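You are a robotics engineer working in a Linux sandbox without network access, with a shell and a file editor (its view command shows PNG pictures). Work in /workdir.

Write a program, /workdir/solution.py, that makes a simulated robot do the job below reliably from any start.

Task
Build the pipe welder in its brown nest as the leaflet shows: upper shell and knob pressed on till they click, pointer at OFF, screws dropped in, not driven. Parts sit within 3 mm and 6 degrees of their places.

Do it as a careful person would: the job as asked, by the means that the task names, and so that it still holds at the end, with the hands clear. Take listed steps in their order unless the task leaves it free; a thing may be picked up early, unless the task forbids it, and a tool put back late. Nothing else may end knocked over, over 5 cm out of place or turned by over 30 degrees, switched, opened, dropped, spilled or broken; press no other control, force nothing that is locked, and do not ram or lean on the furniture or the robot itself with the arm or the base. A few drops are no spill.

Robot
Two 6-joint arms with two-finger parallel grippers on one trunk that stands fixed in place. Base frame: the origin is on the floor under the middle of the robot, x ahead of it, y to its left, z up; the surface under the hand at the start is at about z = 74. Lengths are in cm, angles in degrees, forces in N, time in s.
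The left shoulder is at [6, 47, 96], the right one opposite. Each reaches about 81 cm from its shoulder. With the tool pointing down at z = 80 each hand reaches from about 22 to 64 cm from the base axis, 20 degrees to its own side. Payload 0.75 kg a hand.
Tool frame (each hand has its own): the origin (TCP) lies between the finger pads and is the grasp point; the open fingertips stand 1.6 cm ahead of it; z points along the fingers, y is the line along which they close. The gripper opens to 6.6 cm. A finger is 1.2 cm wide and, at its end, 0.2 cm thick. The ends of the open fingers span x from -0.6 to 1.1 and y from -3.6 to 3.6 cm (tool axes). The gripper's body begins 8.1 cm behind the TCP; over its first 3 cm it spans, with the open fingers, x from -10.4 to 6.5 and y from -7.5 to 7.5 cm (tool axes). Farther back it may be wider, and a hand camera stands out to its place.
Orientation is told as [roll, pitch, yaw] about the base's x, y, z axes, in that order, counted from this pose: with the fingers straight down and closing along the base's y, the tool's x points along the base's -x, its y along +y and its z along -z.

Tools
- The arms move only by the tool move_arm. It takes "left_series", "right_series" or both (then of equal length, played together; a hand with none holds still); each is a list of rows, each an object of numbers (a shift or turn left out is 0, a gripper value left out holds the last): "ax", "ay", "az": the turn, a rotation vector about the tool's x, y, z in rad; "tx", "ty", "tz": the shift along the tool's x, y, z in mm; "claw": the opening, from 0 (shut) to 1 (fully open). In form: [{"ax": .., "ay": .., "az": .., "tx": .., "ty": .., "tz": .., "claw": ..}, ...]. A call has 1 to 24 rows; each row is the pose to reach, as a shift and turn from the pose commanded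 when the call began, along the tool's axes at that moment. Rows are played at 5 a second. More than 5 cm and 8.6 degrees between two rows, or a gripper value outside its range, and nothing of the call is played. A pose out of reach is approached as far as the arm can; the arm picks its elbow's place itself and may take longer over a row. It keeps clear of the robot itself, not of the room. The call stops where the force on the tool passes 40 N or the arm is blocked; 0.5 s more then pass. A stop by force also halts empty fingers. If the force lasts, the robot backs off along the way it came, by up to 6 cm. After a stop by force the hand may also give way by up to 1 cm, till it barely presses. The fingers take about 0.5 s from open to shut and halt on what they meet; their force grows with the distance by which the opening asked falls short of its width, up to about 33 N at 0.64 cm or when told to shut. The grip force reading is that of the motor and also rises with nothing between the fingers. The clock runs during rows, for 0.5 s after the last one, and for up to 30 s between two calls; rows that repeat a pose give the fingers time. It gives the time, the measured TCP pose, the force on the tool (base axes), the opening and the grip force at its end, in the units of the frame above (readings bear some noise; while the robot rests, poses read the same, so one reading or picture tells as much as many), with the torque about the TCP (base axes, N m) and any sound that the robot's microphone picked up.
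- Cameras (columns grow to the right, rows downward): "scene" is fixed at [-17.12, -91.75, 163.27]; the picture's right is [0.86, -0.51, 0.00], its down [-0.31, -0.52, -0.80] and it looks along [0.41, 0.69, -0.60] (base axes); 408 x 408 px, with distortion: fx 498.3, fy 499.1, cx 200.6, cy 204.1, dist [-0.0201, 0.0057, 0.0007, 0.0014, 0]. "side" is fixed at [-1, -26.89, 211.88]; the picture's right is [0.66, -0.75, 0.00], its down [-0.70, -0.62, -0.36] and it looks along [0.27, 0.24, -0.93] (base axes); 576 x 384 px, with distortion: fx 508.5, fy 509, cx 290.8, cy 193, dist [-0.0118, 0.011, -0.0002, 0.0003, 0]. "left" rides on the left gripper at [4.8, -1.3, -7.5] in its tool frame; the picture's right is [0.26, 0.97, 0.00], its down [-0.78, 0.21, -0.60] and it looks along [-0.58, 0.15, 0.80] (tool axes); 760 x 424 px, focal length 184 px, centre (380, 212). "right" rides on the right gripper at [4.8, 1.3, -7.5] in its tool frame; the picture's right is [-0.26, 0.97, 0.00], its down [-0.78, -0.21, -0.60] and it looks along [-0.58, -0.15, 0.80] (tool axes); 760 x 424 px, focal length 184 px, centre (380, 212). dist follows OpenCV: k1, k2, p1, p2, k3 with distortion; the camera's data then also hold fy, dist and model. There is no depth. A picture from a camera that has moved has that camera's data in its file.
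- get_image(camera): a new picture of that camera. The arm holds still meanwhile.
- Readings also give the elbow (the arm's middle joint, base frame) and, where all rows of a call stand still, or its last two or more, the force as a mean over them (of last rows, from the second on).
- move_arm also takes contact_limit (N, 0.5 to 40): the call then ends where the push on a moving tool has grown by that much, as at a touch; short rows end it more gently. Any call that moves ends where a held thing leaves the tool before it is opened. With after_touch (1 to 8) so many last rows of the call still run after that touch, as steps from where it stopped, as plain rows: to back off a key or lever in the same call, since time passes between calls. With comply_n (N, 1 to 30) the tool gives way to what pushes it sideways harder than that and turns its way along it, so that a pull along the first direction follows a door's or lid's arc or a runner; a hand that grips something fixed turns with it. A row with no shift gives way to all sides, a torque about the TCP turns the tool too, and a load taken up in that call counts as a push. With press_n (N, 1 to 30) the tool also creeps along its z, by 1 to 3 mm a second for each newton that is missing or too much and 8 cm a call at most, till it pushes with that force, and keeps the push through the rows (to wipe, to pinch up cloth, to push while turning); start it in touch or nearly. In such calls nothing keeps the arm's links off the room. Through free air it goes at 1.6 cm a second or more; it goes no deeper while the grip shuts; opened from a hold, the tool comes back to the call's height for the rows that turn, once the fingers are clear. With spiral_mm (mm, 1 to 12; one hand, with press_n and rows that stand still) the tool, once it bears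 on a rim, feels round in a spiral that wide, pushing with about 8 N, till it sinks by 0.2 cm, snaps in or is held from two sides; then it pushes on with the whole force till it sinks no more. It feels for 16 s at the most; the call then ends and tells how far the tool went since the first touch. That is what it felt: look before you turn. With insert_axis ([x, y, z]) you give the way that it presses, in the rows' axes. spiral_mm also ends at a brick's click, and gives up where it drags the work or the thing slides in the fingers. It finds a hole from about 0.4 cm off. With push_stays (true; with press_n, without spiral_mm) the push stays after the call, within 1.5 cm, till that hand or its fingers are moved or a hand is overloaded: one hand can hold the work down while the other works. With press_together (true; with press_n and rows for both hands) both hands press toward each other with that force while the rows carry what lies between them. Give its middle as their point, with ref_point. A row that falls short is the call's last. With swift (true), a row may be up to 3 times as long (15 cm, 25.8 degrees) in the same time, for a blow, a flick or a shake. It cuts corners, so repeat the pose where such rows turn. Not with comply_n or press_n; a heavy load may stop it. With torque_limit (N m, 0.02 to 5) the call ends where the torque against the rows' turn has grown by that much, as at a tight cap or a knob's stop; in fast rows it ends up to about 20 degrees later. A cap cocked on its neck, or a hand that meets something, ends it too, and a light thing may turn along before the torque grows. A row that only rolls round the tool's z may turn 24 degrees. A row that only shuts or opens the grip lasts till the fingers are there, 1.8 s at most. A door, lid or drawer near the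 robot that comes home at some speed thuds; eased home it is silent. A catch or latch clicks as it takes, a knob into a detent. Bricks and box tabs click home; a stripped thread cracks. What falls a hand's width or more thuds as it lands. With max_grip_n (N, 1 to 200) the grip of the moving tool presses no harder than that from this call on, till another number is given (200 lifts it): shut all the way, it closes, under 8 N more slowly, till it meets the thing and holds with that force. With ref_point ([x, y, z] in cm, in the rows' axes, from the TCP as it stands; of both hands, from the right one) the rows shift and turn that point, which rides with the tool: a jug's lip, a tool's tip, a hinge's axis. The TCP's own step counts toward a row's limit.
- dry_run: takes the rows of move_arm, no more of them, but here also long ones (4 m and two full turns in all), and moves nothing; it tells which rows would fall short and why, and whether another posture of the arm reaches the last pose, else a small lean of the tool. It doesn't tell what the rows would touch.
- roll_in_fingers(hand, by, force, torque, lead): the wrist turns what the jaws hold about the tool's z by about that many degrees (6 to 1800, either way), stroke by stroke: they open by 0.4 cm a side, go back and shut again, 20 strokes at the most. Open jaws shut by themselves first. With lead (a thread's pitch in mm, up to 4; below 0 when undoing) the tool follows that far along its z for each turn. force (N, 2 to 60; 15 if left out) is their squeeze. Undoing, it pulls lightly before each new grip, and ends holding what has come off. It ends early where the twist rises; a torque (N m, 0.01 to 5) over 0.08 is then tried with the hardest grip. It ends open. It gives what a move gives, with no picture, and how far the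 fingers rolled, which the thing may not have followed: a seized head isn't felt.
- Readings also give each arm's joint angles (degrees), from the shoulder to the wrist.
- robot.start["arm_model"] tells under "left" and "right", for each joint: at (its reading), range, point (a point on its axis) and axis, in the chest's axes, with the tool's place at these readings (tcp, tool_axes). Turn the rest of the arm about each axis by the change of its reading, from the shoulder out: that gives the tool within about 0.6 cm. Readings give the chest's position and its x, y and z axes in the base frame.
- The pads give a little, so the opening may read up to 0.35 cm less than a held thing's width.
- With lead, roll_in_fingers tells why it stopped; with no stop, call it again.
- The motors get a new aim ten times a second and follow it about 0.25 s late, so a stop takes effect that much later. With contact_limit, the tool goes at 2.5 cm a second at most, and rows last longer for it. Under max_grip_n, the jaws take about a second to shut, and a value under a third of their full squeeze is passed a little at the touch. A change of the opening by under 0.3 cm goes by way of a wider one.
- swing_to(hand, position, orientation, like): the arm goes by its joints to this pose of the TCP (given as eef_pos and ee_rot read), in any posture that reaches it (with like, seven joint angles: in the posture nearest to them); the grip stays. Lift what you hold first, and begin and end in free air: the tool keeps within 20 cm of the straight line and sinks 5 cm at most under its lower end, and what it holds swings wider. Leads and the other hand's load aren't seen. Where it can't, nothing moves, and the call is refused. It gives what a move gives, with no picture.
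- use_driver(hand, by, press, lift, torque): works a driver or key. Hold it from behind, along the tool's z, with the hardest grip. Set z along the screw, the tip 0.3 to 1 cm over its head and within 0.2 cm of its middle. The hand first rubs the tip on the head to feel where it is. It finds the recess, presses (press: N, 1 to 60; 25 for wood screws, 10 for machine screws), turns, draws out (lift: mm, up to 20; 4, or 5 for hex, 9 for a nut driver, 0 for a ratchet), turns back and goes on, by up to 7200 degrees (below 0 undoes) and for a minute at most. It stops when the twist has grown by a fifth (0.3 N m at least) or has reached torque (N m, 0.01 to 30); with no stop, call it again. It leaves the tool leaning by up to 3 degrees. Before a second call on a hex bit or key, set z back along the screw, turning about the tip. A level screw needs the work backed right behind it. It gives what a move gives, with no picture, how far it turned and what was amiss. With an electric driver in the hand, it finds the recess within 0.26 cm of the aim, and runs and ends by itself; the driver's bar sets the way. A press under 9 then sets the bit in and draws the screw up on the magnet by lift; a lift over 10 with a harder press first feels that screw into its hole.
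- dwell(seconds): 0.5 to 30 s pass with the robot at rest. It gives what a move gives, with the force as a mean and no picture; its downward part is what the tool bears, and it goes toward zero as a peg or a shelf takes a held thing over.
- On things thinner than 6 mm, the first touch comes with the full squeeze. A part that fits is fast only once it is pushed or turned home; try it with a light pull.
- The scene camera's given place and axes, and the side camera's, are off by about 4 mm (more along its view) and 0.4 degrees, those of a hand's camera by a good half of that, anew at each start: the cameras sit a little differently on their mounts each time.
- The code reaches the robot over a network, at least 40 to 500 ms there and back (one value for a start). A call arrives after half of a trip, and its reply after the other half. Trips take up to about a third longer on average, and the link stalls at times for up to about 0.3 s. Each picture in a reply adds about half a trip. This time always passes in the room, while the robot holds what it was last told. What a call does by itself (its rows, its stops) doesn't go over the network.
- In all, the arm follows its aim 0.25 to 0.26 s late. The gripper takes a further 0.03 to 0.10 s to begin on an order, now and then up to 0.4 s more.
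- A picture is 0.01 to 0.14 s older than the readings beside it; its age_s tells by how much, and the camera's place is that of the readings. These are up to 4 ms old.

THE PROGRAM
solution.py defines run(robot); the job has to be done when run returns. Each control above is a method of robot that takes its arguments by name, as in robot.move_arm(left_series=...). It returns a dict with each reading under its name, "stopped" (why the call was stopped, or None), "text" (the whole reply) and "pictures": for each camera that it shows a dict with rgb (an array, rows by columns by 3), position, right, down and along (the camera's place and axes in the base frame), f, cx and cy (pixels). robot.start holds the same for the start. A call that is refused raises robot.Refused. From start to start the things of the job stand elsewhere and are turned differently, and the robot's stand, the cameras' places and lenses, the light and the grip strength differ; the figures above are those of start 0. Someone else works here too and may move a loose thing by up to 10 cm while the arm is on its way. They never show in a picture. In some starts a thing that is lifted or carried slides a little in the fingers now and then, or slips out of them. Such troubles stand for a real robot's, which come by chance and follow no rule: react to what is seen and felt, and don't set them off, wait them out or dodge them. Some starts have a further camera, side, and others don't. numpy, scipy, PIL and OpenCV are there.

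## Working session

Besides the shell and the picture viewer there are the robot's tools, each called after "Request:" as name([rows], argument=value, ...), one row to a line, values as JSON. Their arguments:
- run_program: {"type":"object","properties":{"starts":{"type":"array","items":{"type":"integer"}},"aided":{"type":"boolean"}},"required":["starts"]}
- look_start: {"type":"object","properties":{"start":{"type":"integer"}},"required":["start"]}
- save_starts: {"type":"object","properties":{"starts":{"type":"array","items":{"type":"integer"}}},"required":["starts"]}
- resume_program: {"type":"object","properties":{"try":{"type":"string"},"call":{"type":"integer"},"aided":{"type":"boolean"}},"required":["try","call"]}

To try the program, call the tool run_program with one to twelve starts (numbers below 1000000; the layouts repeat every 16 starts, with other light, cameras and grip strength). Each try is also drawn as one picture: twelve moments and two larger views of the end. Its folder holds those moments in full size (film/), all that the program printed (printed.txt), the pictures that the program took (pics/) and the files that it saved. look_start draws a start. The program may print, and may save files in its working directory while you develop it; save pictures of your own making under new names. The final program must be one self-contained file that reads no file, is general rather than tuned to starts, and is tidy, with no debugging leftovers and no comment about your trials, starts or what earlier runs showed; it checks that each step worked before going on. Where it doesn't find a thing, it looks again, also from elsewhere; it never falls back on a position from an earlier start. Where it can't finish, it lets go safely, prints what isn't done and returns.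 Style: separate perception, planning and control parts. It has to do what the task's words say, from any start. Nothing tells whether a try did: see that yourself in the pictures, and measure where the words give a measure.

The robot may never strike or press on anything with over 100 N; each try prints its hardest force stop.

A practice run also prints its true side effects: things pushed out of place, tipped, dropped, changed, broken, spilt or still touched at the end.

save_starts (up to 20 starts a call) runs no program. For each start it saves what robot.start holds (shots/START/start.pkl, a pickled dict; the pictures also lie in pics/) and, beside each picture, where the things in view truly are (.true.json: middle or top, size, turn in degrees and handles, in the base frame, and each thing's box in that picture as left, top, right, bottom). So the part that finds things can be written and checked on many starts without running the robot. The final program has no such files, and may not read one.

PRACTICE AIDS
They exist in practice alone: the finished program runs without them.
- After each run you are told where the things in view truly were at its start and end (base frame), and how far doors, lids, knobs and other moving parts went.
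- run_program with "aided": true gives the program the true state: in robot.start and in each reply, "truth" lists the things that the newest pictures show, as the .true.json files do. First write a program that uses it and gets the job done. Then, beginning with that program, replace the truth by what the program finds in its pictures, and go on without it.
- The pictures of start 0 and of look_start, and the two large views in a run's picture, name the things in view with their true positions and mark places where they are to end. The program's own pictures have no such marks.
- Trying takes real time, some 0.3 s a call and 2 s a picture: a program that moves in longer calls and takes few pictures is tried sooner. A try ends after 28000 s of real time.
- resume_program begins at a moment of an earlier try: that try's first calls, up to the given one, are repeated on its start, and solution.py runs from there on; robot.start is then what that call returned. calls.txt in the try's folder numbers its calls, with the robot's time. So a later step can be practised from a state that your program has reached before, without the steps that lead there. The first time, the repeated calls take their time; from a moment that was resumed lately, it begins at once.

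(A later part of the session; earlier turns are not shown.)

```bash
cd /workdir; cat src/i_look.py; cat dev/lib.py; cat dev/sol_close2.py; cat dev/t_rod.py
```

```text
# ======================================================================================
# The job: looking round
# ======================================================================================

CRUISE = BENCH_Z + 8.0
PARKED = {"left": flat_pose(28, 45, 100, -5) @ DOWN, "right": flat_pose(28, -45, 100, 5) @ DOWN}
OUTER_SIDE = {"left": -1, "right": 1}
ROUNDS = {"left": [(-12, -11), (-27, -11), (-42, -11), (-42, 3), (-28, 10), (-13, 8)],
          "right": [(5, -11), (20, -11), (35, -11), (35, 3), (20, 3), (4, 3), (4, 15), (19, 16), (35, 15), (31, 26)]}
LOOK_ALIKE = ["lamp keeper", "rocker switch", "mains inlet", "pointer knob"]


class Lookout:
    """Takes the hands' cameras round, and keeps the scene up to date."""

    def __init__(self, robot):
        self.robot, self.sounds = robot, []
        self.arms = [Arm(robot, side, self.sounds) for side in ("left", "right")]
        self.scene, self.active = None, None

    def use(self, arm):
        """Parks the other arm."""
        for other in self.arms:
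            if other is not arm and self.active is not arm:
                self.park(other)
        self.active = arm

    def park(self, arm):
        if length((arm.tool - PARKED[arm.side])[:3, 3]) > 4:
            arm.travel(PARKED[arm.side], cruise=CRUISE + 3)

    def look(self, arm, load=None):
        """A view from a hand's camera, placed by the station."""
        picture, view = arm.look()
        if load is None and arm.camera.mount_views < 4 and arm.gap > 1:
            arm.camera.learn_mount(picture, arm.gap)
            view = arm.camera.view(picture, arm.gap)
        view.bare = view.hidden
        if load is not None:
            view.cover(load.kind.shape.moved(view.tool @ load.held), 5)
        scene = self.scene
        others = join([BENCH_TOP.moved(scene.station)] + scene.solids([load.name] if load else []))
        fit = arm.camera.locate(view, STATION, scene.station, others)
        view.placed = fit.support > 0.4
        note("look", arm.side, "%.2f" % fit.support, fit.count, difference(arm.calibration.tool(view.joints), view.tool))
        return view

    def visit(self, arm, point, distance, slope=0.14, spun=0.0, gap=FULL_GAP):
        """A list with the view of a point from a distance; it is empty if the arm can't get there."""
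        tool = Judge(self.scene.relief()).vantage(arm, point, distance, slope, spun, gap)
        if tool is None:
            return []
        self.use(arm)
        arm.travel(tool, gap, CRUISE)
        return [self.look(arm)]

    def find_station(self):
        """Finds the station with the fixed cameras, or else with those of the hands."""
        pictures = self.robot.start["pictures"]
        fixed = [camera for camera in pictures if camera not in OUTER_SIDE]
        station, match = find_station([pictures[camera] for camera in fixed])
        if match < 0.25:
            for arm in self.arms:
                self.park(arm)
            station, match = find_station([self.robot.get_image(camera=camera)["pictures"][camera] for camera in pictures])
        if match < 0.15:
            raise Mishap("the nest isn't in sight")
        self.scene = Scene(station)

    def calibrate(self, arm):
        """Shows a hand's camera the station from several sides."""
        side = OUTER_SIDE[arm.side]
        arm.camera.learn_mount(self.robot.start["pictures"][arm.side], arm.gap)
        for attempt in range(3):
            views = []
            for x, y, distance, spun, gap in ((9, 0, 28, 0, FULL_GAP), (9, -2, 21, 50, 4), (18, 0, 18, -50, 2.5),
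                                              (9, 2, 17, -100 * side, 1.5)):
                point = apply(self.scene.station, [side * x, y - 3 * attempt, 1])
                views += self.visit(arm, point, distance, spun=spun + 20 * attempt, gap=gap)
            if sum(view.placed for view in views) >= 3:
                return views
            arm.calibration.forget()
        raise Mishap("the %s camera doesn't make out the station" % arm.side)

    def make_round(self, arm, points):
        return [view for x, y in points
                for view in self.visit(arm, apply(self.scene.station, [x, y, 1]), 21, spun=25 * OUTER_SIDE[arm.side])]

    def prepare(self):
        """Finds the station, the leaflet and the parts."""
        self.find_station()
        views = []
        for arm in self.arms:
            views += self.calibrate(arm) + self.make_round(arm, ROUNDS[arm.side][:6])
        self.scene.leaflet = find_leaflet(views, self.scene.station)
        views += self.make_round(self.arms[1], ROUNDS["right"][6:])
        self.take_stock(views, self.scene.loose())

    def take_stock(self, views, names, near=None, reach=0.0):
        found = Stock(self.scene, views, names).take(names, near, reach) if views else {}
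        for name, finding in found.items():
            note("found", name, "sc %.1f q %.2f sup %.2f" % (finding.score, finding.quality, finding.fit.support), apply(inverse(self.scene.station), apply(finding.place, KINDS[name].middle)), "yaw %.0f lean %.0f" % (yaw_of(finding.place), lean_of(finding.place)), fit=finding.fit)
            self.scene.places[name] = finding.place
        return found

    def arms_near(self, point):
        """Both arms, the handier one first."""
        return sorted(self.arms, key=lambda arm: length(point - arm.chain.shoulder) - 8 * (arm is self.active))

    def inspect(self, name):
        """Looks closely at where a part was last seen. Tells whether it is there."""
        scene, kind, point = self.scene, KINDS[name], self.scene.middle(name)
        views = []
        for arm in self.arms_near(point):
            for spun in () if views else sorted((-45, 45), key=lambda angle: abs(angle - arm.joints[5])):
                views += self.visit(arm, point, 19 if kind.big else 14, 0.3 if kind.big else 0.5, spun)
        if not views:
            return False
        standing = next((self.standing(name, views, place) for place in scene.stands(name)
                         if length(apply(place, kind.middle) - point) < 3), None)
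        names = [other for other in LOOK_ALIKE if other in scene.loose()] if name in LOOK_ALIKE else [name]
        found = Stock(scene, views, names).assign(names, point, 0.6 * kind.radius + 1, name)
        for other, finding in found.items():
            note("close", other, "sc %.1f q %.2f sup %.2f" % (finding.score, finding.quality, finding.fit.support), difference(scene.places.get(other, pose()), finding.place), "lean %.0f" % lean_of(finding.place), fit=finding.fit)
            scene.places[other] = finding.place
        if standing and standing.plausible and (name not in found or standing.fit.support > 0.7 * found[name].fit.support):
            scene.places[name] = standing.place
            return True
        return name in found

    def search(self, name, near):
        """Looks for a part round a point, then all over the bench. Tells whether it was found."""
        scene = self.scene
        scene.places.pop(name, None)
        if near is not None:
            x, y, _ = apply(inverse(scene.station), near)
            points = [(x, y)] + [(np.clip(x + dx, -48, 40), np.clip(y + dy, -13, 26)) for dx, dy in circle(0, 0, 8, 4)]
            views = self.make_round(self.arms_near(near)[0], points)
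            names = [other for other in scene.loose()
                     if other not in scene.places or length(scene.middle(other) - near) < 16]
            if name in self.take_stock(views, names, near, 16):
                return True
        views = [view for arm in self.arms for view in self.make_round(arm, ROUNDS[arm.side])]
        return name in self.take_stock(views, scene.loose())

    def locate(self, name, handled):
        """Makes sure of a part's pose. Tells whether it was found."""
        scene, kind = self.scene, KINDS[name]
        if not handled and scene.at_home(name):
            return True
        near = scene.middle(name) if name in scene.places else None
        if near is not None and self.inspect(name):
            return True
        for place in scene.stands(name) if handled else ():
            if near is None or length(apply(place, kind.middle) - near) > 3:
                scene.places[name] = place
                if self.inspect(name):
                    return True
        return any(self.search(name, point) and self.inspect(name) for point in (near, None))

    def measure(self, name, views, place, shift, turning, expected=None):
        """The fit of a part near a pose, give or take a shift and a turn."""
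        kind = KINDS[name]
        middle = apply(place, kind.middle)
        prior = carried(belief(shift, turning), place[:3, 3] - middle)
        reach = int(np.clip(np.max(shift) * 25, 4, 10))
        fit = Fit(views, kind.shape, place, prior, self.scene.backdrop([name], middle), (reach, max(3, reach // 2), 3, 2),
                  3.0 if kind.big else 2.0, expected)
        note("measure", name, "%.2f" % fit.support, fit.count, difference(place, fit.place), fit=fit)
        return fit

    def spot(self, name, views, place):
        """What some views show round a pose of a part, set against all else that is there."""
        kind, scene = KINDS[name], self.scene
        ground = Relief(scene.station, [(BENCH_TOP + STATION).moved(scene.station)] + scene.solids([name]))
        middle = apply(place, kind.middle)
        return Spot(middle, [Evidence(view, ground) for view in views], ground, scene.backdrop([name], middle),
                    kind.radius + 0.3)

    def standing(self, name, views, place):
        """The finding of a part in or over one of its stands, or None if the views don't show that place."""
        spot = self.spot(name, views, place)
        found = spot.standing(name, place) if spot.patches else None
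        note("standing", name, *(["sc %.1f q %.2f sup %.2f" % (found.score, found.quality, found.fit.support), difference(place, found.place), found.plausible] if found else []), fit=found and found.fit)
        return found

    def shows(self, name, view, place):
        """How well a view's colours bear out a part in a pose, from -1 to 1."""
        spot = self.spot(name, [view], place)
        if not spot.patches:
            return 0.0
        explained, _, area = spot.best_shift(KINDS[name], place, np.zeros((1, 3)), 1500, spot.backdrop)
        note("shows", name, "%.2f of %.1f" % (explained / max(area, 0.1), area))
        return explained / max(area, 0.1)

    def find_shell(self, view):
        """Refines the place of what is built so far, by the shell that shows most. It has some play in its nest."""
        scene = self.scene
        name = "upper shell" if "upper shell" in scene.seated else "lower shell"
        fit = self.measure(name, [view], scene.places[name], [0.08, 0.08, 0.04], [0.15, 0.15, 0.7],
                           scene.seat("lower shell") @ KINDS[name].seat)
        if fit.support > 0.25:
            scene.seat_part(name, fit.place)
"""exec all src modules into one namespace"""
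import os
os.environ.setdefault('OPENBLAS_NUM_THREADS','1')
import re,glob,pickle,sys,time,json
for _f in sorted(glob.glob(os.environ.get('SRC','/workdir/src')+'/*.py')): exec(compile(open(_f).read(),_f,'exec'),globals())
np.set_printoptions(precision=3,suppress=True,linewidth=200)
def tile(ims,w):
    ims=list(ims)
    while len(ims)%w: ims.append(ims[0]*0)
    return np.vstack([np.hstack(ims[i:i+w]) for i in range(0,len(ims),w)])
def label(im,t,y=16): return cv2.putText(np.ascontiguousarray(im),str(t),(4,y),0,.5,(255,0,255),1,cv2.LINE_AA)
def save(im,f='a'): cv2.imwrite(f'/workdir/v/{f}.png',np.ascontiguousarray(im[...,::-1]))
def Kmat(v): return np.array([[v.focal[0],0,v.centre[0]],[0,v.focal[1],v.centre[1]],[0,0,1]])
def ortho(v,frame,x0,x1,y0,y1,z,S,grid=True):
    """plane z of frame; image right = +x, up = +y"""
    o=apply(frame,[x0,y1,z]); H=Kmat(v)@v.camera[:3,:3].T@np.c_[frame[:3,0]/S,-frame[:3,1]/S,o-v.eye]
    im=cv2.warpPerspective(v.rgb,H,(int((x1-x0)*S),int((y1-y0)*S)),flags=cv2.INTER_CUBIC|cv2.WARP_INVERSE_MAP)
    return gridded(im,x0,x1,y0,y1,S) if grid else im
def gridded(im,x0,x1,y0,y1,S):
    im=np.ascontiguousarray(im)
    for x in range(int(np.ceil(x0)),int(x1)+1):
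        cv2.putText(im,str(x),(int((x-x0)*S)-5,12),0,.4,(255,0,255),1)
        for y in range(int(np.ceil(y0)),int(y1)+1): cv2.drawMarker(im,(int(round((x-x0)*S)),int(round((y1-y)*S))),(0,0,255),0,5)
    for y in range(int(np.ceil(y0)),int(y1)+1): cv2.putText(im,str(y),(0,int((y1-y)*S)+4),0,.4,(255,0,255),1)
    return im
def crop(v,c,half,n,pts=(),gamma=1.0):
    """virtual camera aimed at c; pts = list of (world points, colour)"""
    a=np.asarray(c)-v.eye; D=length(a); a=a/D; r=unit(-v.camera[:3,0]+a*(a@v.camera[:3,0])); d=np.cross(a,r); f=n/2*D/half
    K=np.array([[f,0,n/2],[0,f,n/2],[0,0,1]]); B=np.c_[r,d,a]
    im=cv2.warpPerspective(v.rgb,Kmat(v)@v.camera[:3,:3].T@B@np.linalg.inv(K),(n,n),flags=cv2.INTER_CUBIC|cv2.WARP_INVERSE_MAP)
    if gamma!=1: im=(255*(im/255.)**gamma).astype(np.uint8)
    for P,col in pts:
        if not len(P): continue
        u=(np.asarray(P)-v.eye)@B@K.T; u=u[:,:2]/u[:,2:]
        for x,y in u:
            if 0<=x<n and 0<=y<n: cv2.circle(im,(int(x*16),int(y*16)),12,col,-1,cv2.LINE_AA,4)
    return im
def edgepts(v,solid,place,others=None,spacing=1.5): return apply(place,Outline(v,solid,place,others,spacing).points)
def overlay(v,items,s=2):
    im=cv2.resize(v.rgb,None,fx=s,fy=s,interpolation=cv2.INTER_CUBIC)
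    for P,col in items:
        if len(P):
            for x,y in (v.project(P)+.5)*s-.5:
                if abs(x)<5000 and abs(y)<5000: cv2.circle(im,(int(x*16),int(y*16)),10,col,-1,cv2.LINE_AA,4)
    return im[::-1,::-1].copy()
def truth(s):
    T={}
    for f in glob.glob(f'/workdir/shots/{s%16}/pics/*.true.json'):
        for t in json.load(open(f))['things']: T[t['name']]=t
    return T
def goff(s): return np.array(truth(s)['mica shield']['centre'])-[58.4,-33,76]
def startof(s): return pickle.load(open(f'/workdir/shots/{s}/start.pkl','rb'))
def rot_rpy(rpy): return Rotation.from_euler('xyz',rpy,degrees=True).as_matrix()@np.diag([-1.,1,-1])
def tool_of(r,h): return pose(r[h+'_eef_pos'],rot_rpy(r[h+'_ee_rot']))
def data012(s): return pickle.load(open(f'/workdir/runs/012_start{s}/data.pkl','rb'))
def zoom(im,x0,x1,y0,y1,S,gamma=1.,step=10):
    """raw pixel crop with tick labels"""
    c=cv2.resize(im[y0:y1,x0:x1],None,fx=S,fy=S,interpolation=cv2.INTER_CUBIC)
    c=np.ascontiguousarray((255*(c/255.)**gamma).astype(np.uint8))
    for x in range(-(-x0//step)*step,x1,step):
        cv2.putText(c,str(x),(int((x-x0+.5)*S)-10,10),0,.35,(255,0,255),1)
        for y in range(-(-y0//step)*step,y1,step): cv2.circle(c,(int((x-x0+.5)*S),int((y-y0+.5)*S)),1,(255,0,255),-1)
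    for y in range(-(-y0//step)*step,y1,step): cv2.putText(c,str(y),(0,int((y-y0+.5)*S)+4),0,.35,(255,0,255),1)
    return c
def mask_fingers(v,cam,gap,grow=3):
    t=View({'rgb':v.rgb,'f':v.focal[0],'cx':380,'cy':212,'right':[1,0,0],'down':[0,1,0],'along':[0,0,1],'position':[0,0,0]},cam)
    m=np.zeros(v.rgb.shape[:2],np.uint8)
    for q in t.project(fingers(gap).faces): cv2.fillConvexPoly(m,np.rint(q*8).astype(np.int32),1,8,3)
    m[362:]=1; v.hidden=cv2.dilate(m,np.ones((2*grow+1,2*grow+1),np.uint8))
def handeye(shots,h):
    """shots = [(pic,reading)] -> nominal, corrected camera-in-tool"""
    from fitter import Group,bundle
    cam=[inverse(tool_of(r,h))@View(p).camera for p,r in shots]
    c=pose(np.median([k[:3,3] for k in cam],0),nearest_rotation(sum(k[:3,:3] for k in cam))); items=[]
    for p,r in shots:
        gap=round(r[h+'_finger_gap'],2)
        if gap<.5: continue
        v=View(p,shifted(c,-c[:3,3])); v.hidden[335:]=1; items.append((v,gap))
    g=Group(pose(),belief([.2,.2,.45],.15,c),items)
    bundle(lambda P,a:fingers(a).at(*-c[:3,3]),{},[],[g],(25,18,12,8,4,2),6.,rim=True,verbose=False)
    return c,inverse(g.place@pose(-c[:3,3]))@shifted(c,-c[:3,3])
def station_pose(s): return flat_pose(*(goff(s)+[44.2,2,74]),-90)
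def views(s,name=None):
    T,res=pickle.load(open(f'/tmp/views{s}.pkl','rb')); return [v for n,h,v in res if name is None or n.startswith(name)]
def showfit(v,fit,s=1):
    p=apply(fit.place,fit.outline.points); return label(overlay(v,[(p[fit.weights<.4],(255,0,0)),(p[fit.weights>=.4],(0,0,255))],s),'%.2f %d'%(fit.support,fit.count))
def best_views(V,c,n,maxd=30,elev=(0,90)):
    L=[]
    for v in V:
        d=np.asarray(c)-v.eye; e=np.degrees(np.arcsin(-unit(d)[2]))
        if v.local(c)[2]>2 and v.usable(v.project(c)+np.array([[0,0],[12,0],[-12,0],[0,12],[0,-12]])).all() and length(d)<maxd and elev[0]<=e<=elev[1]: L.append((length(d)*unit(v.local(c))[2],v))
    L.sort(key=lambda x:x[0]); return [v for _,v in L[:n]]
def scan_truth(s):
    T=pickle.load(open(f'/tmp/views{s}.pkl','rb'))[0]; return T if isinstance(T,dict) else {t['name']:t for t in T}
def part_pose(s,name):
    t=truth(s)[name]; return flat_pose(t['centre'][0],t['centre'][1],t['foot_top_z'][0],t['yaw'])
def median_ortho(V,F,x0,x1,y0,y1,z,S,minel=40):
    acc=0;W=0
    xs,ys=np.meshgrid(x0+np.arange(int((x1-x0)*S))/S,y1-np.arange(int((y1-y0)*S))/S); P=apply(F,np.stack([xs,ys,0*xs+z],-1))
    for v in V:
        px=v.project(P); d=P-v.eye; D=np.linalg.norm(d,axis=-1); el=-d[...,2]/D
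        w=(v.usable(px)&(v.local(P)[...,2]>1))*(el**2/D*10)**8
        im=cv2.remap(v.rgb,px.astype(np.float32),None,cv2.INTER_CUBIC).astype(float); acc=acc+im*w[...,None]; W=W+w
    return gridded((acc/np.maximum(W,1e-30)[...,None]).clip(0,255).astype(np.uint8),x0,x1,y0,y1,S)
def true_place(t,name):
    """pose from a truth entry (tilt direction unknown -> flat)"""
    k=KINDS[name]; p=flat_pose(*t['centre'],t['yaw'])
    return p@pose([0,0,-t['size'][2]/2])
def true_scene(s):
    sc=Scene(station_pose(s)); T=truth(s)
    for n in KINDS:
        if n in T and KINDS[n].home is None: sc.places[n]=true_place(T[n],n)
    if 'leaflet' in T: t=T['leaflet']; sc.leaflet=flat_pose(*t['centre'][:2],74,t['yaw'])@pose([0,-9.65,0])
    return sc
class FakeRobot:
    def __init__(s,k): s.start=startof(k)
LOG={'f':None,'n':0,'robot':None,'pics':True}
def _fmt(a):
    if isinstance(a,np.ndarray):
        if a.shape==(6,): return '[%s|%s]'%(' '.join('%.1f'%(10*x) for x in a[:3]),' '.join('%.1f'%np.degrees(x) for x in a[3:]))
        return '['+' '.join('%.2f'%x for x in a.ravel())+']'
    return '%.2f'%a if isinstance(a,float) else str(a)
def state(L): return "(%.1f %.1f %.1f F%.0f)" % (*(10 * about_z(np.pi / 2) @ (-L.miss() - L.kind.entry * UP)), L.arm.force[2])
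class _P(pickle.Pickler):
    def persistent_id(s,o): return 'robot' if isinstance(o,(Spy,Replay)) else None
class _U(pickle.Unpickler):
    def persistent_load(s,p): return s.robot
def load_snapshot(f,robot):
    u=_U(open(f,'rb')); u.robot=robot; return u.load()
def note(*a,view=None,fit=None,screw=None,snapshot=None):
    if LOG['f'] is None: LOG['f']=open('log.txt','w')
    tag=''; im=None
    if snapshot is not None and LOG.get('record'):
        os.makedirs('snaps',exist_ok=True); _P(open('snaps/%04d.pkl'%LOG.get('calls',0),'wb')).dump(snapshot)
    if fit is not None and fit.count and LOG['pics']: im=fitpics(fit)[-1]
    if screw is not None and LOG['pics']:
        S=screw; im=crop(S.views[-1],apply(S.place,[0,0,1.1]),2.0,360,[([apply(S.place,S.HEAD)+S.head@S.axes,S.place[:3,3]+S.end@S.axes],(255,0,0))],.8)
    if im is not None:
        LOG['n']+=1; tag='#%d'%LOG['n']; os.makedirs('fits',exist_ok=True); cv2.imwrite('fits/%03d.jpg'%LOG['n'],label(im,tag+' '+' '.join(map(_fmt,a[:3])))[...,::-1])
    print('%d c%d'%(LOG.get('clock',0),LOG.get('calls',0)),*map(_fmt,a),tag,file=LOG['f'],flush=True)
class Spy:
    """robot wrapper that keeps the clock and the truth, and records the replies"""
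    def __init__(s,r): s.r=r; s.start=r.start; s.Refused=r.Refused; s.truth={}; s.all=[]; s.rec=open('replies.pkl','wb'); pickle.dump(('start',{},dict(r.start)),s.rec); LOG['record']=True
    def __getattr__(s,k):
        f=getattr(s.r,k)
        def g(*a,**kw):
            try: o=f(*a,**kw)
            except s.Refused as e:
                note('REFUSED',k,str(e)[:200]); pickle.dump((k,kw,None),s.rec); raise
            pickle.dump((k,kw,dict(o)),s.rec); s.rec.flush(); digest(s,o)
            return o
        return g
def digest(s,o):
    LOG['calls']=LOG.get('calls',0)+1; LOG['clock']=o.get('clock',LOG.get('clock',0))
    if o.get('truth'):
        t=o['truth']; s.all=t['things'] if isinstance(t,dict) else t; s.truth={x['name']:x for x in s.all}
    if o.get('stopped'): note('STOPPED',o['stopped'][:110])
    if o.get('heard'): note('SOUND',o['heard'])
def replies(run):
    f=open('/workdir/runs/%s/replies.pkl'%run,'rb')
    while True:
        try: yield pickle.load(f)
        except (EOFError,pickle.UnpicklingError): return
class Replay:
    """plays a run's recorded replies from a call on"""
    class Refused(Exception): pass
    def __init__(s,run,call=0):
        s.it=replies(run); s.start=next(s.it)[2]; s.truth={}; s.all=[]; n=0
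        while n<call: n+=next(s.it)[2] is not None
        LOG['calls']=call
    def __getattr__(s,k):
        if k.startswith('_'): raise AttributeError(k)
        def g(*a,**kw):
            kk,_,o=next(s.it)
            if kk!=k: raise SystemExit('replay diverged at %d: %s for %s'%(LOG['calls'],k,kk))
            if o is None: raise s.Refused()
            digest(s,o); return o
        return g
def restore(run,call):
    R=Replay(run,call); w,name=load_snapshot('/workdir/runs/%s/snaps/%04d.pkl'%(run,call),R); return R,w,name
def said(arm): return ' / '.join(l for l in arm.reply['text'].split('\n') if not l.startswith(('left_','right_','clock','chest','left joints','right joints')))
def dev_robot(robot):
    s=int(re.findall(r'start(\d+)',os.getcwd())[-1]); R=LOG['robot']=Spy(robot); dev_fill(R,s); return s,R
def dev_truth(R,sc,n,s):
    M=sc.station@inverse(station_pose(s)); seat=inverse(M)@sc.seat(n)
    t=R.truth.get(n) or (min((x for x in R.all if x['name']=='shell screw'),key=lambda x:length(x['centre']-apply(seat,KINDS[n].middle)),default=None) if n[:5]=='screw' else None)
    if t: note('TRUTH',n,apply(inverse(seat),t['centre'])-KINDS[n].middle,'yaw',round(wrap(t['yaw']-yaw_of(seat),360/KINDS[n].turns)),'tilt',t['tilt'])
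def dev_fill(R,s):
    """a resumed run's start lacks pictures and arm model"""
    R.start=st=dict(R.start); st['pictures']=dict(st.get('pictures') or {})
    for h in ('left','right'):
        if h not in st['pictures']: st['pictures'][h]=R.get_image(camera=h)['pictures'][h]
    for k in ('arm_model','chest position'):
        if k not in st: st[k]=startof(s%16)[k]

def fitpics(fit,n=360,dots=True):
    o=[];k=0
    for v,ol in fit.outlines:
        if len(ol)<6: continue
        p=apply(fit.place,ol.points); w=fit.weights[k:k+len(ol)]; k+=len(ol); c=(p.min(0)+p.max(0))/2
        o.append(crop(v,c,max(2.2,length(p.max(0)-p.min(0))*.6),n,[(p[w<.4],(255,0,0)),(p[w>=.4],(0,255,255))] if dots else [],.8))
    return o
def loadviews(f):
    o=[]
    for d in pickle.load(open(f,'rb')): v=View.__new__(View); v.__dict__=d; o.append(v)
    return o
def survey_of(s):
    """views, estimated station, map from true base frame to the program's"""
    st=pickle.load(open('/tmp/st%d.pkl'%s,'rb')); return loadviews('/tmp/sv%d.pkl'%s),st,st@inverse(station_pose(s))
import sys; sys.path.insert(0,'/workdir/dev')
from lib import *
def run(robot):
    s,R=dev_robot(robot); lk=Lookout(R); lk.find_station(); sc=lk.scene; rng=np.random.default_rng(s)
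    T=true_scene(s); arm=lk.arms[1] if s%16 not in (3,10) else lk.arms[0]
    M=sc.station@inverse(station_pose(s))
    for n,p in T.places.items():
        if KINDS[n].home is None: sc.places[n]=M@p
    sc.leaflet=M@T.leaflet
    lk.calibrate(arm); w=Worker(lk); done=0
    def near():
        x=min((x for x in R.all if x['name']=='shell screw'),key=lambda x:length(apply(M,x['centre'])-apply(arm.tool,TIP))); return np.array(x['centre']),x['tilt']
    for k in (5,4,3,2,1)[::1 if arm.side=='right' else -1]:
        name='screw %d'%k
        try:
            P=Planner(sc,[arm],name); mv=cheapest(P.pick(arm,g,sc.places[name]) for g in P.grasps)
            if mv is None or done>=110: continue
            tool=w.approach(name,mv); arm.set_gap(1.6)
            for rep in range(36):
                if rep%2==0: arm.home_in(tool@pose([rng.uniform(.1,.55),0,rng.uniform(-.1,.25)]),across=.15,along=.2,gap=1.6,tries=2)
                c0,t0=near(); stop=''; done+=1
                try: arm.set_gap(.17)
                except Mishap: stop='STOP'
                c1,t1=near(); d=(c1-c0)@arm.tool[:3,:3]; g,f=arm.gap,arm.grip; head=apply(inverse(arm.tool),apply(M,c0)+1.2*UP)-TIP
                arm.set_gap(1.6); c2,t2=near(); home=apply(inverse(M),apply(sc.station@KINDS[name].home,KINDS[name].middle))
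                note('CLOSE',s,k,rep,'%.0f'%tool_lean(arm.tool),*head,*d,g,f,t0,t1,length(c2-home),stop,'EVENT' if abs(d[0])>=.18 or stop else '')
                if length(c2-home)>.25 or done>=110: break
            arm.rise(4)
        except Mishap as m:
            note('MISHAP',str(m)); arm.set_gap(2.35); arm.rise(5)
from lib import *
def mk(d): v=View.__new__(View); v.__dict__=d; return v
def samples(kind):
    for f in sorted(glob.glob('/tmp/screw_*.pkl')):
        for x in pickle.load(open(f,'rb')):
            if x[0]==kind and x[3]['tilt']<40: yield (x[1],x[2][-1],x[3],[mk(v) for v in x[4]])+tuple(x[5:])
def true_pose(d):
    u=d['u']; ax=np.cross(UP,u); R=spin(unit(ax)*np.arccos(u[2])) if length(ax)>1e-6 else np.eye(3)
    return pose(d['centre']-1.36*u+.05*UP,R)
if __name__=='__main__':
    rows=[]; ims=[]; rng=np.random.default_rng(0)
    for s,n,d,V,place,held,tries in samples('rod'):
        T=true_pose(d); P=nudged(T@pose([0,0,2.56]),np.r_[rng.normal(0,.05,3),np.radians(rng.normal(0,3,2)),0])@pose([0,0,-2.56])
        S=ScrewSight(V,P); eye=V[-1].eye
        def off(p,q): # offset of true point q from believed p, in the picture's plane
            r=unit(apply(P,S.HEAD/2)-eye); return S.axes@(eye+(q-eye)*((p-eye)@r)/((q-eye)@r)-p)
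        eh=S.head-off(apply(P,S.HEAD),apply(T,S.HEAD)); ee=S.end-off(P[:3,3],T[:3,3])
        rows.append([s,d['lean'],eh[1],S.head_noise,ee[0],ee[1],S.end_noise,tries])
        if abs(ee[1])>.17 or abs(eh[1])>.17 and S.head_noise<.1: ims.append(label(crop(V[-1],apply(P,[0,0,1.2]),1.9,240,[([apply(P,S.HEAD)+S.head@S.axes,P[:3,3]+S.end@S.axes],(255,0,0)),([apply(T,S.HEAD),T[:3,3]],(0,0,255))],.8),'%d %s c%d %.2f %.2f'%(s,n,d['call'],eh[1],ee[1])))
    A=np.array(rows); print(len(A),'bad',len(ims))
    for s in sorted(set(A[:,0])):
        B=A[A[:,0]==s]; print(int(s),len(B),'head %.2f±%.2f  across %.2f±%.2f  end %.2f±%.2f'%(B[:,2].mean(),B[:,2].std(),B[:,4].mean(),B[:,4].std(),B[:,5].mean(),B[:,5].std()))
    print('end pct',np.percentile(A[:,5],[2,10,50,90,98]),'head pct',np.percentile(A[:,2],[2,10,50,90,98]))
    if ims: save(tile(ims[:24],6))
```

```bash
cd /workdir; ls runs | sed 's/_start.*//' | uniq -c | tail -12; for r in 023 024 025 026; do for d in runs/${r}_start*; do [ -f $d/log.txt ] && awk -v d=$(basename $d) '/ATTEMPT/{n=$4" "$5} /STOPPED|MISHAP|thud/{print d, n, ":", substr($0,1,110)}' $d/log.txt; done; done | grep -v "MISHAP the force\|MISHAP a held\|MISHAP the arm" | cut -c1-170 | head -150
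```

```text
      2 017
      4 018
      1 019
      1 020
      8 021
      8 022
      6 023
      8 024
      8 025
     12 026
     12 027
      6 028
023_start12  : 90 c57 STOPPED stopped in row 1 (right hand): the held thing left the tool; the commanded pose is now the meas
023_start12  : 90 c57 MISHAP stopped in row 1 (right hand): the held thing left the tool; the commanded pose is now the measu
023_start12  : 98 c62 SOUND heard: thud ['stopped', 'text', 'clock', 'chest position', 'chest axes', 'heard', 'truth', 'pictu
023_start15  : 43 c22 MISHAP the screw 2 slipped out 
023_start15  : 44 c23 STOPPED stopped in row 1 (right hand): the held thing left the tool; the commanded pose is now the meas
023_start4  : 135 c88 MISHAP the screw 1 doesn't go in 
023_start4  : 142 c92 SOUND heard: thud ['stopped', 'text', 'clock', 'chest position', 'chest axes', 'heard', 'truth', 'pict
023_start4  : 147 c93 SOUND heard: thud, thud ['stopped', 'text', 'clock', 'chest position', 'chest axes', 'heard', 'truth',
023_start4  : 376 c253 STOPPED stopped in row 3 (right hand): the held thing left the tool; the commanded pose is now the me
023_start4  : 376 c253 MISHAP stopped in row 3 (right hand): the held thing left the tool; the commanded pose is now the mea
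023_start4  : 383 c258 SOUND heard: thud ['stopped', 'text', 'clock', 'chest position', 'chest axes', 'heard', 'truth', 'pic
023_start5  : 141 c79 MISHAP the screw 1 doesn't go in 
023_start5  : 149 c83 SOUND heard: thud ['stopped', 'text', 'clock', 'chest position', 'chest axes', 'heard', 'truth', 'pict
023_start5  : 154 c84 SOUND heard: thud ['stopped', 'text', 'clock', 'chest position', 'chest axes', 'heard', 'truth', 'pict
023_start5  : 206 c114 STOPPED stopped in row 7 (right hand): the force on the tool passed its limit at 40 N (the readings a
023_start5  : 206 c114 MISHAP stopped in row 7 (right hand): the force on the tool passed its limit at 40 N (the readings ar
023_start5  : 216 c119 SOUND heard: thud ['stopped', 'text', 'clock', 'chest position', 'chest axes', 'heard', 'stops so far
023_start7  : 43 c21 STOPPED stopped in row 7 (right hand): the held thing left the tool; the commanded pose is now the meas
023_start7  : 43 c21 MISHAP stopped in row 7 (right hand): the held thing left the tool; the commanded pose is now the measu
023_start7  : 68 c34 MISHAP the fingers missed the screw 3 
024_start16 lower shell : 154 c74 MISHAP the lower shell has turned in the fingers 
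024_start16 lower shell : 206 c99 STOPPED stopped in row 8 (right hand): the held thing left the tool; the commanded pose is now the mea
024_start16 lower shell : 206 c99 MISHAP stopped in row 8 (right hand): the held thing left the tool; the commanded pose is now the meas
024_start16 lower shell : 220 c107 MISHAP the lower shell isn't where it was 
024_start16 green indicator : 350 c183 MISHAP the green indicator has turned in the fingers 
024_start16 green indicator : 523 c242 MISHAP the fingers missed the green indicator 
024_start16 green indicator : 679 c306 MISHAP the green indicator has turned in the fingers 
024_start16 green indicator : 716 c327 MISHAP the green indicator has turned in the fingers 
024_start16 terminal block : 1107 c547 MISHAP the terminal block has turned in the fingers 
024_start16 pointer knob : 1538 c786 MISHAP the pointer knob has turned in the fingers 
024_start17 lower shell : 177 c84 MISHAP the lower shell has turned in the fingers 
024_start17 screw 2 : 1277 c704 STOPPED stopped in row 7 (left hand): the held thing left the tool; the commanded pose is now the me
024_start17 screw 2 : 1277 c704 MISHAP stopped in row 7 (left hand): the held thing left the tool; the commanded pose is now the mea
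024_start19 green indicator : 270 c131 MISHAP the green indicator has turned in the fingers 
024_start19 green indicator : 334 c155 MISHAP the fingers missed the green indicator 
024_start19 green indicator : 376 c172 MISHAP the fingers missed the green indicator 
024_start19 green indicator : 422 c189 MISHAP the fingers missed the green indicator 
024_start19 green indicator : 460 c206 MISHAP the fingers missed the green indicator 
024_start19 green indicator : 504 c223 MISHAP the fingers missed the green indicator 
024_start19 green indicator : 536 c238 MISHAP the fingers missed the green indicator 
024_start19 green indicator : 574 c253 MISHAP the fingers missed the green indicator 
024_start19 green indicator : 607 c268 MISHAP the fingers missed the green indicator 
024_start19 shaft bush : 852 c384 MISHAP the shaft bush has turned in the fingers 
024_start19 rocker switch : 1147 c520 MISHAP the rocker switch isn't where it was 
024_start20 green indicator : 238 c129 MISHAP the green indicator has turned in the fingers 
024_start20 green indicator : 272 c149 MISHAP the fingers missed the green indicator 
024_start20 green indicator : 293 c160 MISHAP the fingers missed the green indicator 
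024_start20 green indicator : 314 c171 MISHAP the fingers missed the green indicator 
024_start20 green indicator : 336 c182 MISHAP the fingers missed the green indicator 
024_start20 green indicator : 361 c195 MISHAP the fingers missed the green indicator 
024_start20 green indicator : 384 c207 MISHAP the fingers missed the green indicator 
024_start20 green indicator : 407 c219 MISHAP the fingers missed the green indicator 
024_start20 green indicator : 428 c230 MISHAP the fingers missed the green indicator 
024_start20 terminal block : 775 c448 STOPPED stopped in row 7 (right hand): the held thing left the tool; the commanded pose is now the me
024_start20 terminal block : 775 c448 MISHAP stopped in row 7 (right hand): the held thing left the tool; the commanded pose is now the mea
024_start20 blue capacitor : 905 c522 MISHAP the blue capacitor has turned in the fingers 
024_start24 green indicator : 243 c130 MISHAP the green indicator has turned in the fingers 
024_start24 green indicator : 297 c163 MISHAP the green indicator has turned in the fingers 
024_start24 green indicator : 347 c185 MISHAP the green indicator has turned in the fingers 
024_start24 green indicator : 437 c229 MISHAP the fingers missed the green indicator 
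024_start24 shaft bush : 847 c477 MISHAP the shaft bush doesn't go in 
024_start24 terminal block : 1129 c663 MISHAP the terminal block doesn't go in 
024_start24 terminal block : 1243 c719 MISHAP the terminal block has turned in the fingers 
024_start24 terminal block : 1323 c757 MISHAP the fingers missed the terminal block 
024_start24 terminal block : 1354 c772 MISHAP the fingers missed the terminal block 
024_start24 terminal block : 1383 c782 STOPPED stopped in row 6 (right hand): the force on the tool passed its limit at 40 N (the readings 
024_start24 terminal block : 1383 c782 MISHAP stopped in row 6 (right hand): the force on the tool passed its limit at 40 N (the readings a
024_start24 terminal block : 1418 c798 MISHAP the fingers missed the terminal block 
024_start24 terminal block : 1448 c809 STOPPED stopped in row 6 (right hand): the force on the tool passed its limit at 41 N (the readings 
024_start24 terminal block : 1448 c809 MISHAP stopped in row 6 (right hand): the force on the tool passed its limit at 41 N (the readings a
024_start24 blue capacitor : 1529 c853 MISHAP the blue capacitor has turned in the fingers 
024_start24 blue capacitor : 1708 c954 MISHAP the blue capacitor doesn't go in 
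024_start24 blue capacitor : 1890 c1055 MISHAP the blue capacitor doesn't go in 
024_start24 blue capacitor : 2066 c1155 MISHAP the blue capacitor doesn't go in 
024_start24 blue capacitor : 2251 c1261 MISHAP the blue capacitor doesn't go in 
024_start24 blue capacitor : 2312 c1291 STOPPED stopped in row 6 (right hand): the force on the tool passed its limit at 48 N (the readings
024_start24 blue capacitor : 2312 c1291 MISHAP stopped in row 6 (right hand): the force on the tool passed its limit at 48 N (the readings 
024_start24 blue capacitor : 2378 c1328 MISHAP the blue capacitor has turned in the fingers 
024_start24 heater unit : 2779 c1543 MISHAP the heater unit doesn't go in 
024_start26 green indicator : 242 c131 MISHAP the green indicator has turned in the fingers 
024_start26 green indicator : 284 c151 MISHAP the fingers missed the green indicator 
024_start26 green indicator : 423 c203 MISHAP the fingers missed the green indicator 
024_start26 green indicator : 564 c257 MISHAP the fingers missed the green indicator 
024_start26 rocker switch : 1120 c565 MISHAP the rocker switch has turned in the fingers 
024_start26 rocker switch : 1159 c581 MISHAP the rocker switch has turned in the fingers 
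024_start26 heater unit : 1435 c741 MISHAP the heater unit doesn't go in 
024_start26 heater unit : 1558 c815 MISHAP the heater unit doesn't go in 
024_start26 heater unit : 1680 c888 MISHAP the heater unit doesn't go in 
024_start26 heater unit : 1807 c965 MISHAP the heater unit doesn't go in 
024_start26 heater unit : 1931 c1040 MISHAP the heater unit doesn't go in 
024_start26 heater unit : 2055 c1113 MISHAP the heater unit doesn't go in 
024_start28 terminal block : 616 c366 MISHAP the terminal block has turned in the fingers 
024_start28 terminal block : 688 c404 STOPPED stopped in row 7 (right hand): the held thing left the tool; the commanded pose is now the me
024_start28 terminal block : 688 c404 MISHAP stopped in row 7 (right hand): the held thing left the tool; the commanded pose is now the mea
024_start28 heater unit : 1136 c656 MISHAP the heater unit doesn't go in 
024_start28 heater unit : 1268 c738 MISHAP the heater unit doesn't go in 
024_start28 heater unit : 1400 c821 MISHAP the heater unit doesn't go in 
024_start28 heater unit : 1533 c904 MISHAP the heater unit doesn't go in 
024_start28 heater unit : 1671 c990 MISHAP the heater unit doesn't go in 
024_start28 heater unit : 1806 c1075 MISHAP the heater unit doesn't go in 
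024_start28 upper shell : 2027 c1225 MISHAP the upper shell doesn't go in 
024_start28 upper shell : 2132 c1297 MISHAP the upper shell doesn't go in 
024_start28 upper shell : 2242 c1373 MISHAP the upper shell doesn't go in 
024_start28 upper shell : 2349 c1449 MISHAP the upper shell doesn't go in 
024_start28 upper shell : 2452 c1520 MISHAP the upper shell doesn't go in 
024_start28 upper shell : 2564 c1595 MISHAP the upper shell doesn't go in 
024_start28 upper shell : 2663 c1666 MISHAP the upper shell doesn't go in 
024_start28 upper shell : 2773 c1744 MISHAP the upper shell doesn't go in 
024_start28 upper shell : 2888 c1823 MISHAP the upper shell doesn't go in 
024_start29 green indicator : 238 c121 MISHAP the green indicator has turned in the fingers 
024_start29 green indicator : 295 c143 MISHAP the fingers missed the green indicator 
024_start29 green indicator : 340 c160 MISHAP the fingers missed the green indicator 
024_start29 green indicator : 384 c177 MISHAP the fingers missed the green indicator 
024_start29 green indicator : 428 c194 MISHAP the fingers missed the green indicator 
024_start29 green indicator : 472 c211 MISHAP the fingers missed the green indicator 
024_start29 green indicator : 510 c228 MISHAP the fingers missed the green indicator 
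024_start29 green indicator : 555 c245 MISHAP the fingers missed the green indicator 
024_start29 green indicator : 599 c262 MISHAP the fingers missed the green indicator 
024_start29 mica shield : 840 c392 MISHAP the mica shield doesn't go in 
024_start29 terminal block : 1141 c542 MISHAP the terminal block has turned in the fingers 
024_start29 terminal block : 1202 c571 MISHAP the terminal block has turned in the fingers 
024_start29 terminal block : 1307 c626 STOPPED stopped in row 7 (right hand): the held thing left the tool; the commanded pose is now the m
024_start29 terminal block : 1307 c626 MISHAP stopped in row 7 (right hand): the held thing left the tool; the commanded pose is now the me
024_start29 terminal block : 1319 c632 MISHAP no hand can take the terminal block as it lies 
024_start29 heater unit : 1782 c864 MISHAP the fingers missed the heater unit 
024_start29 upper shell : 1967 c968 MISHAP the upper shell has turned in the fingers 
024_start29 upper shell : 2049 c1008 MISHAP the upper shell has turned in the fingers 
024_start29 upper shell : 2179 c1086 MISHAP the upper shell doesn't go in 
024_start29 upper shell : 2524 c1279 MISHAP the upper shell doesn't go in 
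024_start29 upper shell : 2651 c1350 MISHAP the upper shell doesn't go in 
024_start29 upper shell : 2770 c1418 MISHAP the upper shell doesn't go in 
024_start29 upper shell : 2896 c1488 MISHAP the upper shell doesn't go in 
024_start29 upper shell : 3018 c1561 MISHAP the upper shell doesn't go in 
025_start18 mica shield : 411 c239 MISHAP the mica shield doesn't go in 
025_start18 mica shield : 457 c264 MISHAP the fingers missed the mica shield 
025_start18 mica shield : 490 c280 MISHAP the fingers missed the mica shield 
025_start18 terminal block : 753 c426 MISHAP the fingers missed the terminal block 
025_start18 mains inlet : 1347 c768 MISHAP the mains inlet doesn't go in 
025_start18 pointer knob : 1583 c926 MISHAP the fingers missed the pointer knob 
025_start18 screw 4 : 1780 c1063 STOPPED stopped in row 1 (right hand): the force on the tool passed its limit at 40 N (the readings
025_start18 screw 4 : 1780 c1063 MISHAP stopped in row 1 (right hand): the force on the tool passed its limit at 40 N (the readings 
025_start18 screw 4 : 1781 c1064 STOPPED stopped in row 3 (right hand): the held thing left the tool; the commanded pose is now the 
025_start18 screw 4 : 1781 c1064 MISHAP stopped in row 3 (right hand): the held thing left the tool; the commanded pose is now the m
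025_start21 mains inlet : 834 c415 STOPPED stopped in row 1 (right hand): the held thing left the tool; the commanded pose is now the me
025_start21 mains inlet : 834 c415 MISHAP stopped in row 1 (right hand): the held thing left the tool; the commanded pose is now the mea
025_start21 mains inlet : 835 c416 STOPPED stopped in row 3 (right hand): the held thing left the tool; the commanded pose is now the me
025_start21 mains inlet : 835 c416 MISHAP stopped in row 3 (right hand): the held thing left the tool; the commanded pose is now the mea
025_start21 heater unit : 1042 c524 STOPPED stopped in row 6 (left hand): the force on the tool passed its limit at 40 N (the readings a
025_start21 heater unit : 1042 c524 MISHAP stopped in row 6 (left hand): the force on the tool passed its limit at 40 N (the readings ar
025_start21 heater unit : 1126 c567 MISHAP the heater unit has turned in the fingers 
```

```bash
cd /workdir; for r in 025 026; do for d in runs/${r}_start*; do [ -f $d/log.txt ] && awk -v d=$(basename $d) '/ATTEMPT/{n=$4" "$5} /left the tool|slipped|thud/{if($3!="MISHAP" || $0~/slipped/) print d, n, ":", $1,$2,$3,$4,$5,$6,$7}' $d/log.txt; done; done | cut -c1-110; cat dev/st.py | head -40; ls runs/026_start32
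```

```text
025_start18 screw 4 : 1781 c1064 STOPPED stopped in row 3
025_start21 mains inlet : 834 c415 STOPPED stopped in row 1
025_start21 mains inlet : 835 c416 STOPPED stopped in row 3
025_start22 lamp keeper : 292 c137 STOPPED stopped in row 1
025_start22 lamp keeper : 293 c138 STOPPED stopped in row 2
025_start22 lamp keeper : 321 c149 STOPPED stopped in row 1
025_start22 lamp keeper : 350 c161 STOPPED stopped in row 1
025_start23 lamp keeper : 299 c157 STOPPED stopped in row 1
025_start23 lamp keeper : 323 c168 STOPPED stopped in row 1
025_start23 lamp keeper : 324 c169 STOPPED stopped in row 3
025_start23 pointer knob : 1134 c668 STOPPED stopped in row 1
025_start27 screw 3 : 1136 c656 STOPPED stopped in row 7
025_start30 screw 1 : 1041 c649 STOPPED stopped in row 3
025_start30 screw 1 : 1077 c668 SOUND thud   
025_start30 screw 3 : 1204 c755 STOPPED stopped in row 3
025_start31 lamp keeper : 374 c192 STOPPED stopped in row 1
025_start31 lamp keeper : 375 c193 STOPPED stopped in row 4
025_start31 mains inlet : 1074 c589 STOPPED stopped in row 1
025_start31 mains inlet : 1075 c590 STOPPED stopped in row 5
026_start32 screw 2 : 880 c550 STOPPED stopped in row 7
026_start32 screw 5 : 1775 c1242 STOPPED stopped in row 7
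026_start33 screw 4 : 1709 c870 STOPPED stopped in row 7
026_start37 screw 3 : 1064 c647 STOPPED stopped in row 7
026_start37 screw 3 : 1126 c677 MISHAP the screw 3 slipped
026_start37 screw 3 : 1127 c678 STOPPED stopped in row 1
026_start37 screw 3 : 1172 c700 STOPPED stopped in row 7
026_start39 lower shell : 141 c65 STOPPED stopped in row 15
026_start39 heater unit : 871 c509 MISHAP the heater unit slipped
026_start39 heater unit : 872 c510 STOPPED stopped in row 1
026_start39 screw 5 : 1262 c773 STOPPED stopped in row 1
026_start39 screw 5 : 1289 c789 STOPPED stopped in row 2
026_start39 screw 5 : 1320 c805 STOPPED stopped in row 8
026_start40 screw 1 : 1021 c577 STOPPED stopped in row 6
026_start42 screw 4 : 1107 c649 STOPPED stopped in row 2
from lib import *
import lib
# st.py run call [maxcalls] : replay a screw step; true screw in the tool's frame and against its hole
LOG['f']=sys.stdout if os.environ.get('V') else open('/dev/null','w'); LOG['pics']=False
class Done(BaseException): pass
run=sys.argv[1].replace('_','_start'); s=int(run.split('start')[1]); c0=int(sys.argv[2]); last=int(sys.argv[3]) if len(sys.argv)>3 else 1e9; first=int(sys.argv[4]) if len(sys.argv)>4 else 0
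R,wk,name=restore(run,c0); old=Arm._send; H=[np.array([0,0,-.5])]
def send(arm,*a,**k):
    try: old(arm,*a,**k)
    finally:
        if LOG['calls']>last: raise Done
        if wk.load is not None:
            M=wk.scene.station@inverse(station_pose(s)); T=arm.tool; tip=apply(T,TIP)
            x=min((x for x in R.all if x['name']=='shell screw'),key=lambda x:length(apply(M,x['centre'])-tip)); c=apply(M,x['centre']); t=np.radians(x['tilt'])
            us=np.array([[np.sin(t)*np.cos(b),np.sin(t)*np.sin(b),np.cos(t)] for b in np.radians(np.arange(0,360,5))])
            hs=apply(inverse(T),c+1.2*us)-TIP; i=np.argmin(((hs-H[0])**2*[1,4,.3]).sum(1)); H[0]=hs[i]*[1,0,1]*.5+H[0]*.5
            hole=apply(wk.scene.seat(name),[0,0,1.95]); A=np.array([np.cross(UP,unit(T[:3,1]*[1,1,0])),unit(T[:3,1]*[1,1,0]),UP])
            bel=apply(wk.load.place(),[0,0,0])
            if LOG['calls']>=first: print('c%d %-10s gap %.2f F%3.0f | head %s t%2d u %s | tip-hole %s believed %s'%(LOG['calls'],sys._getframe(2).f_code.co_name if sys._getframe(2).f_code.co_name!='_follow' else sys._getframe(3).f_code.co_name,arm.gap,arm.force[2],(10*hs[i]).round(1),x['tilt'],np.degrees(A[:2]@us[i]).round(),(10*A@(c-1.36*us[i]-hole)).round(1),(10*A@(bel-hole)).round(1)))
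Arm._send=send
try: wk.install(name)
except Done: pass
calls.txt
film
film.png
fits
log.txt
pics
printed.txt
replies.pkl
snaps
solution.py
```

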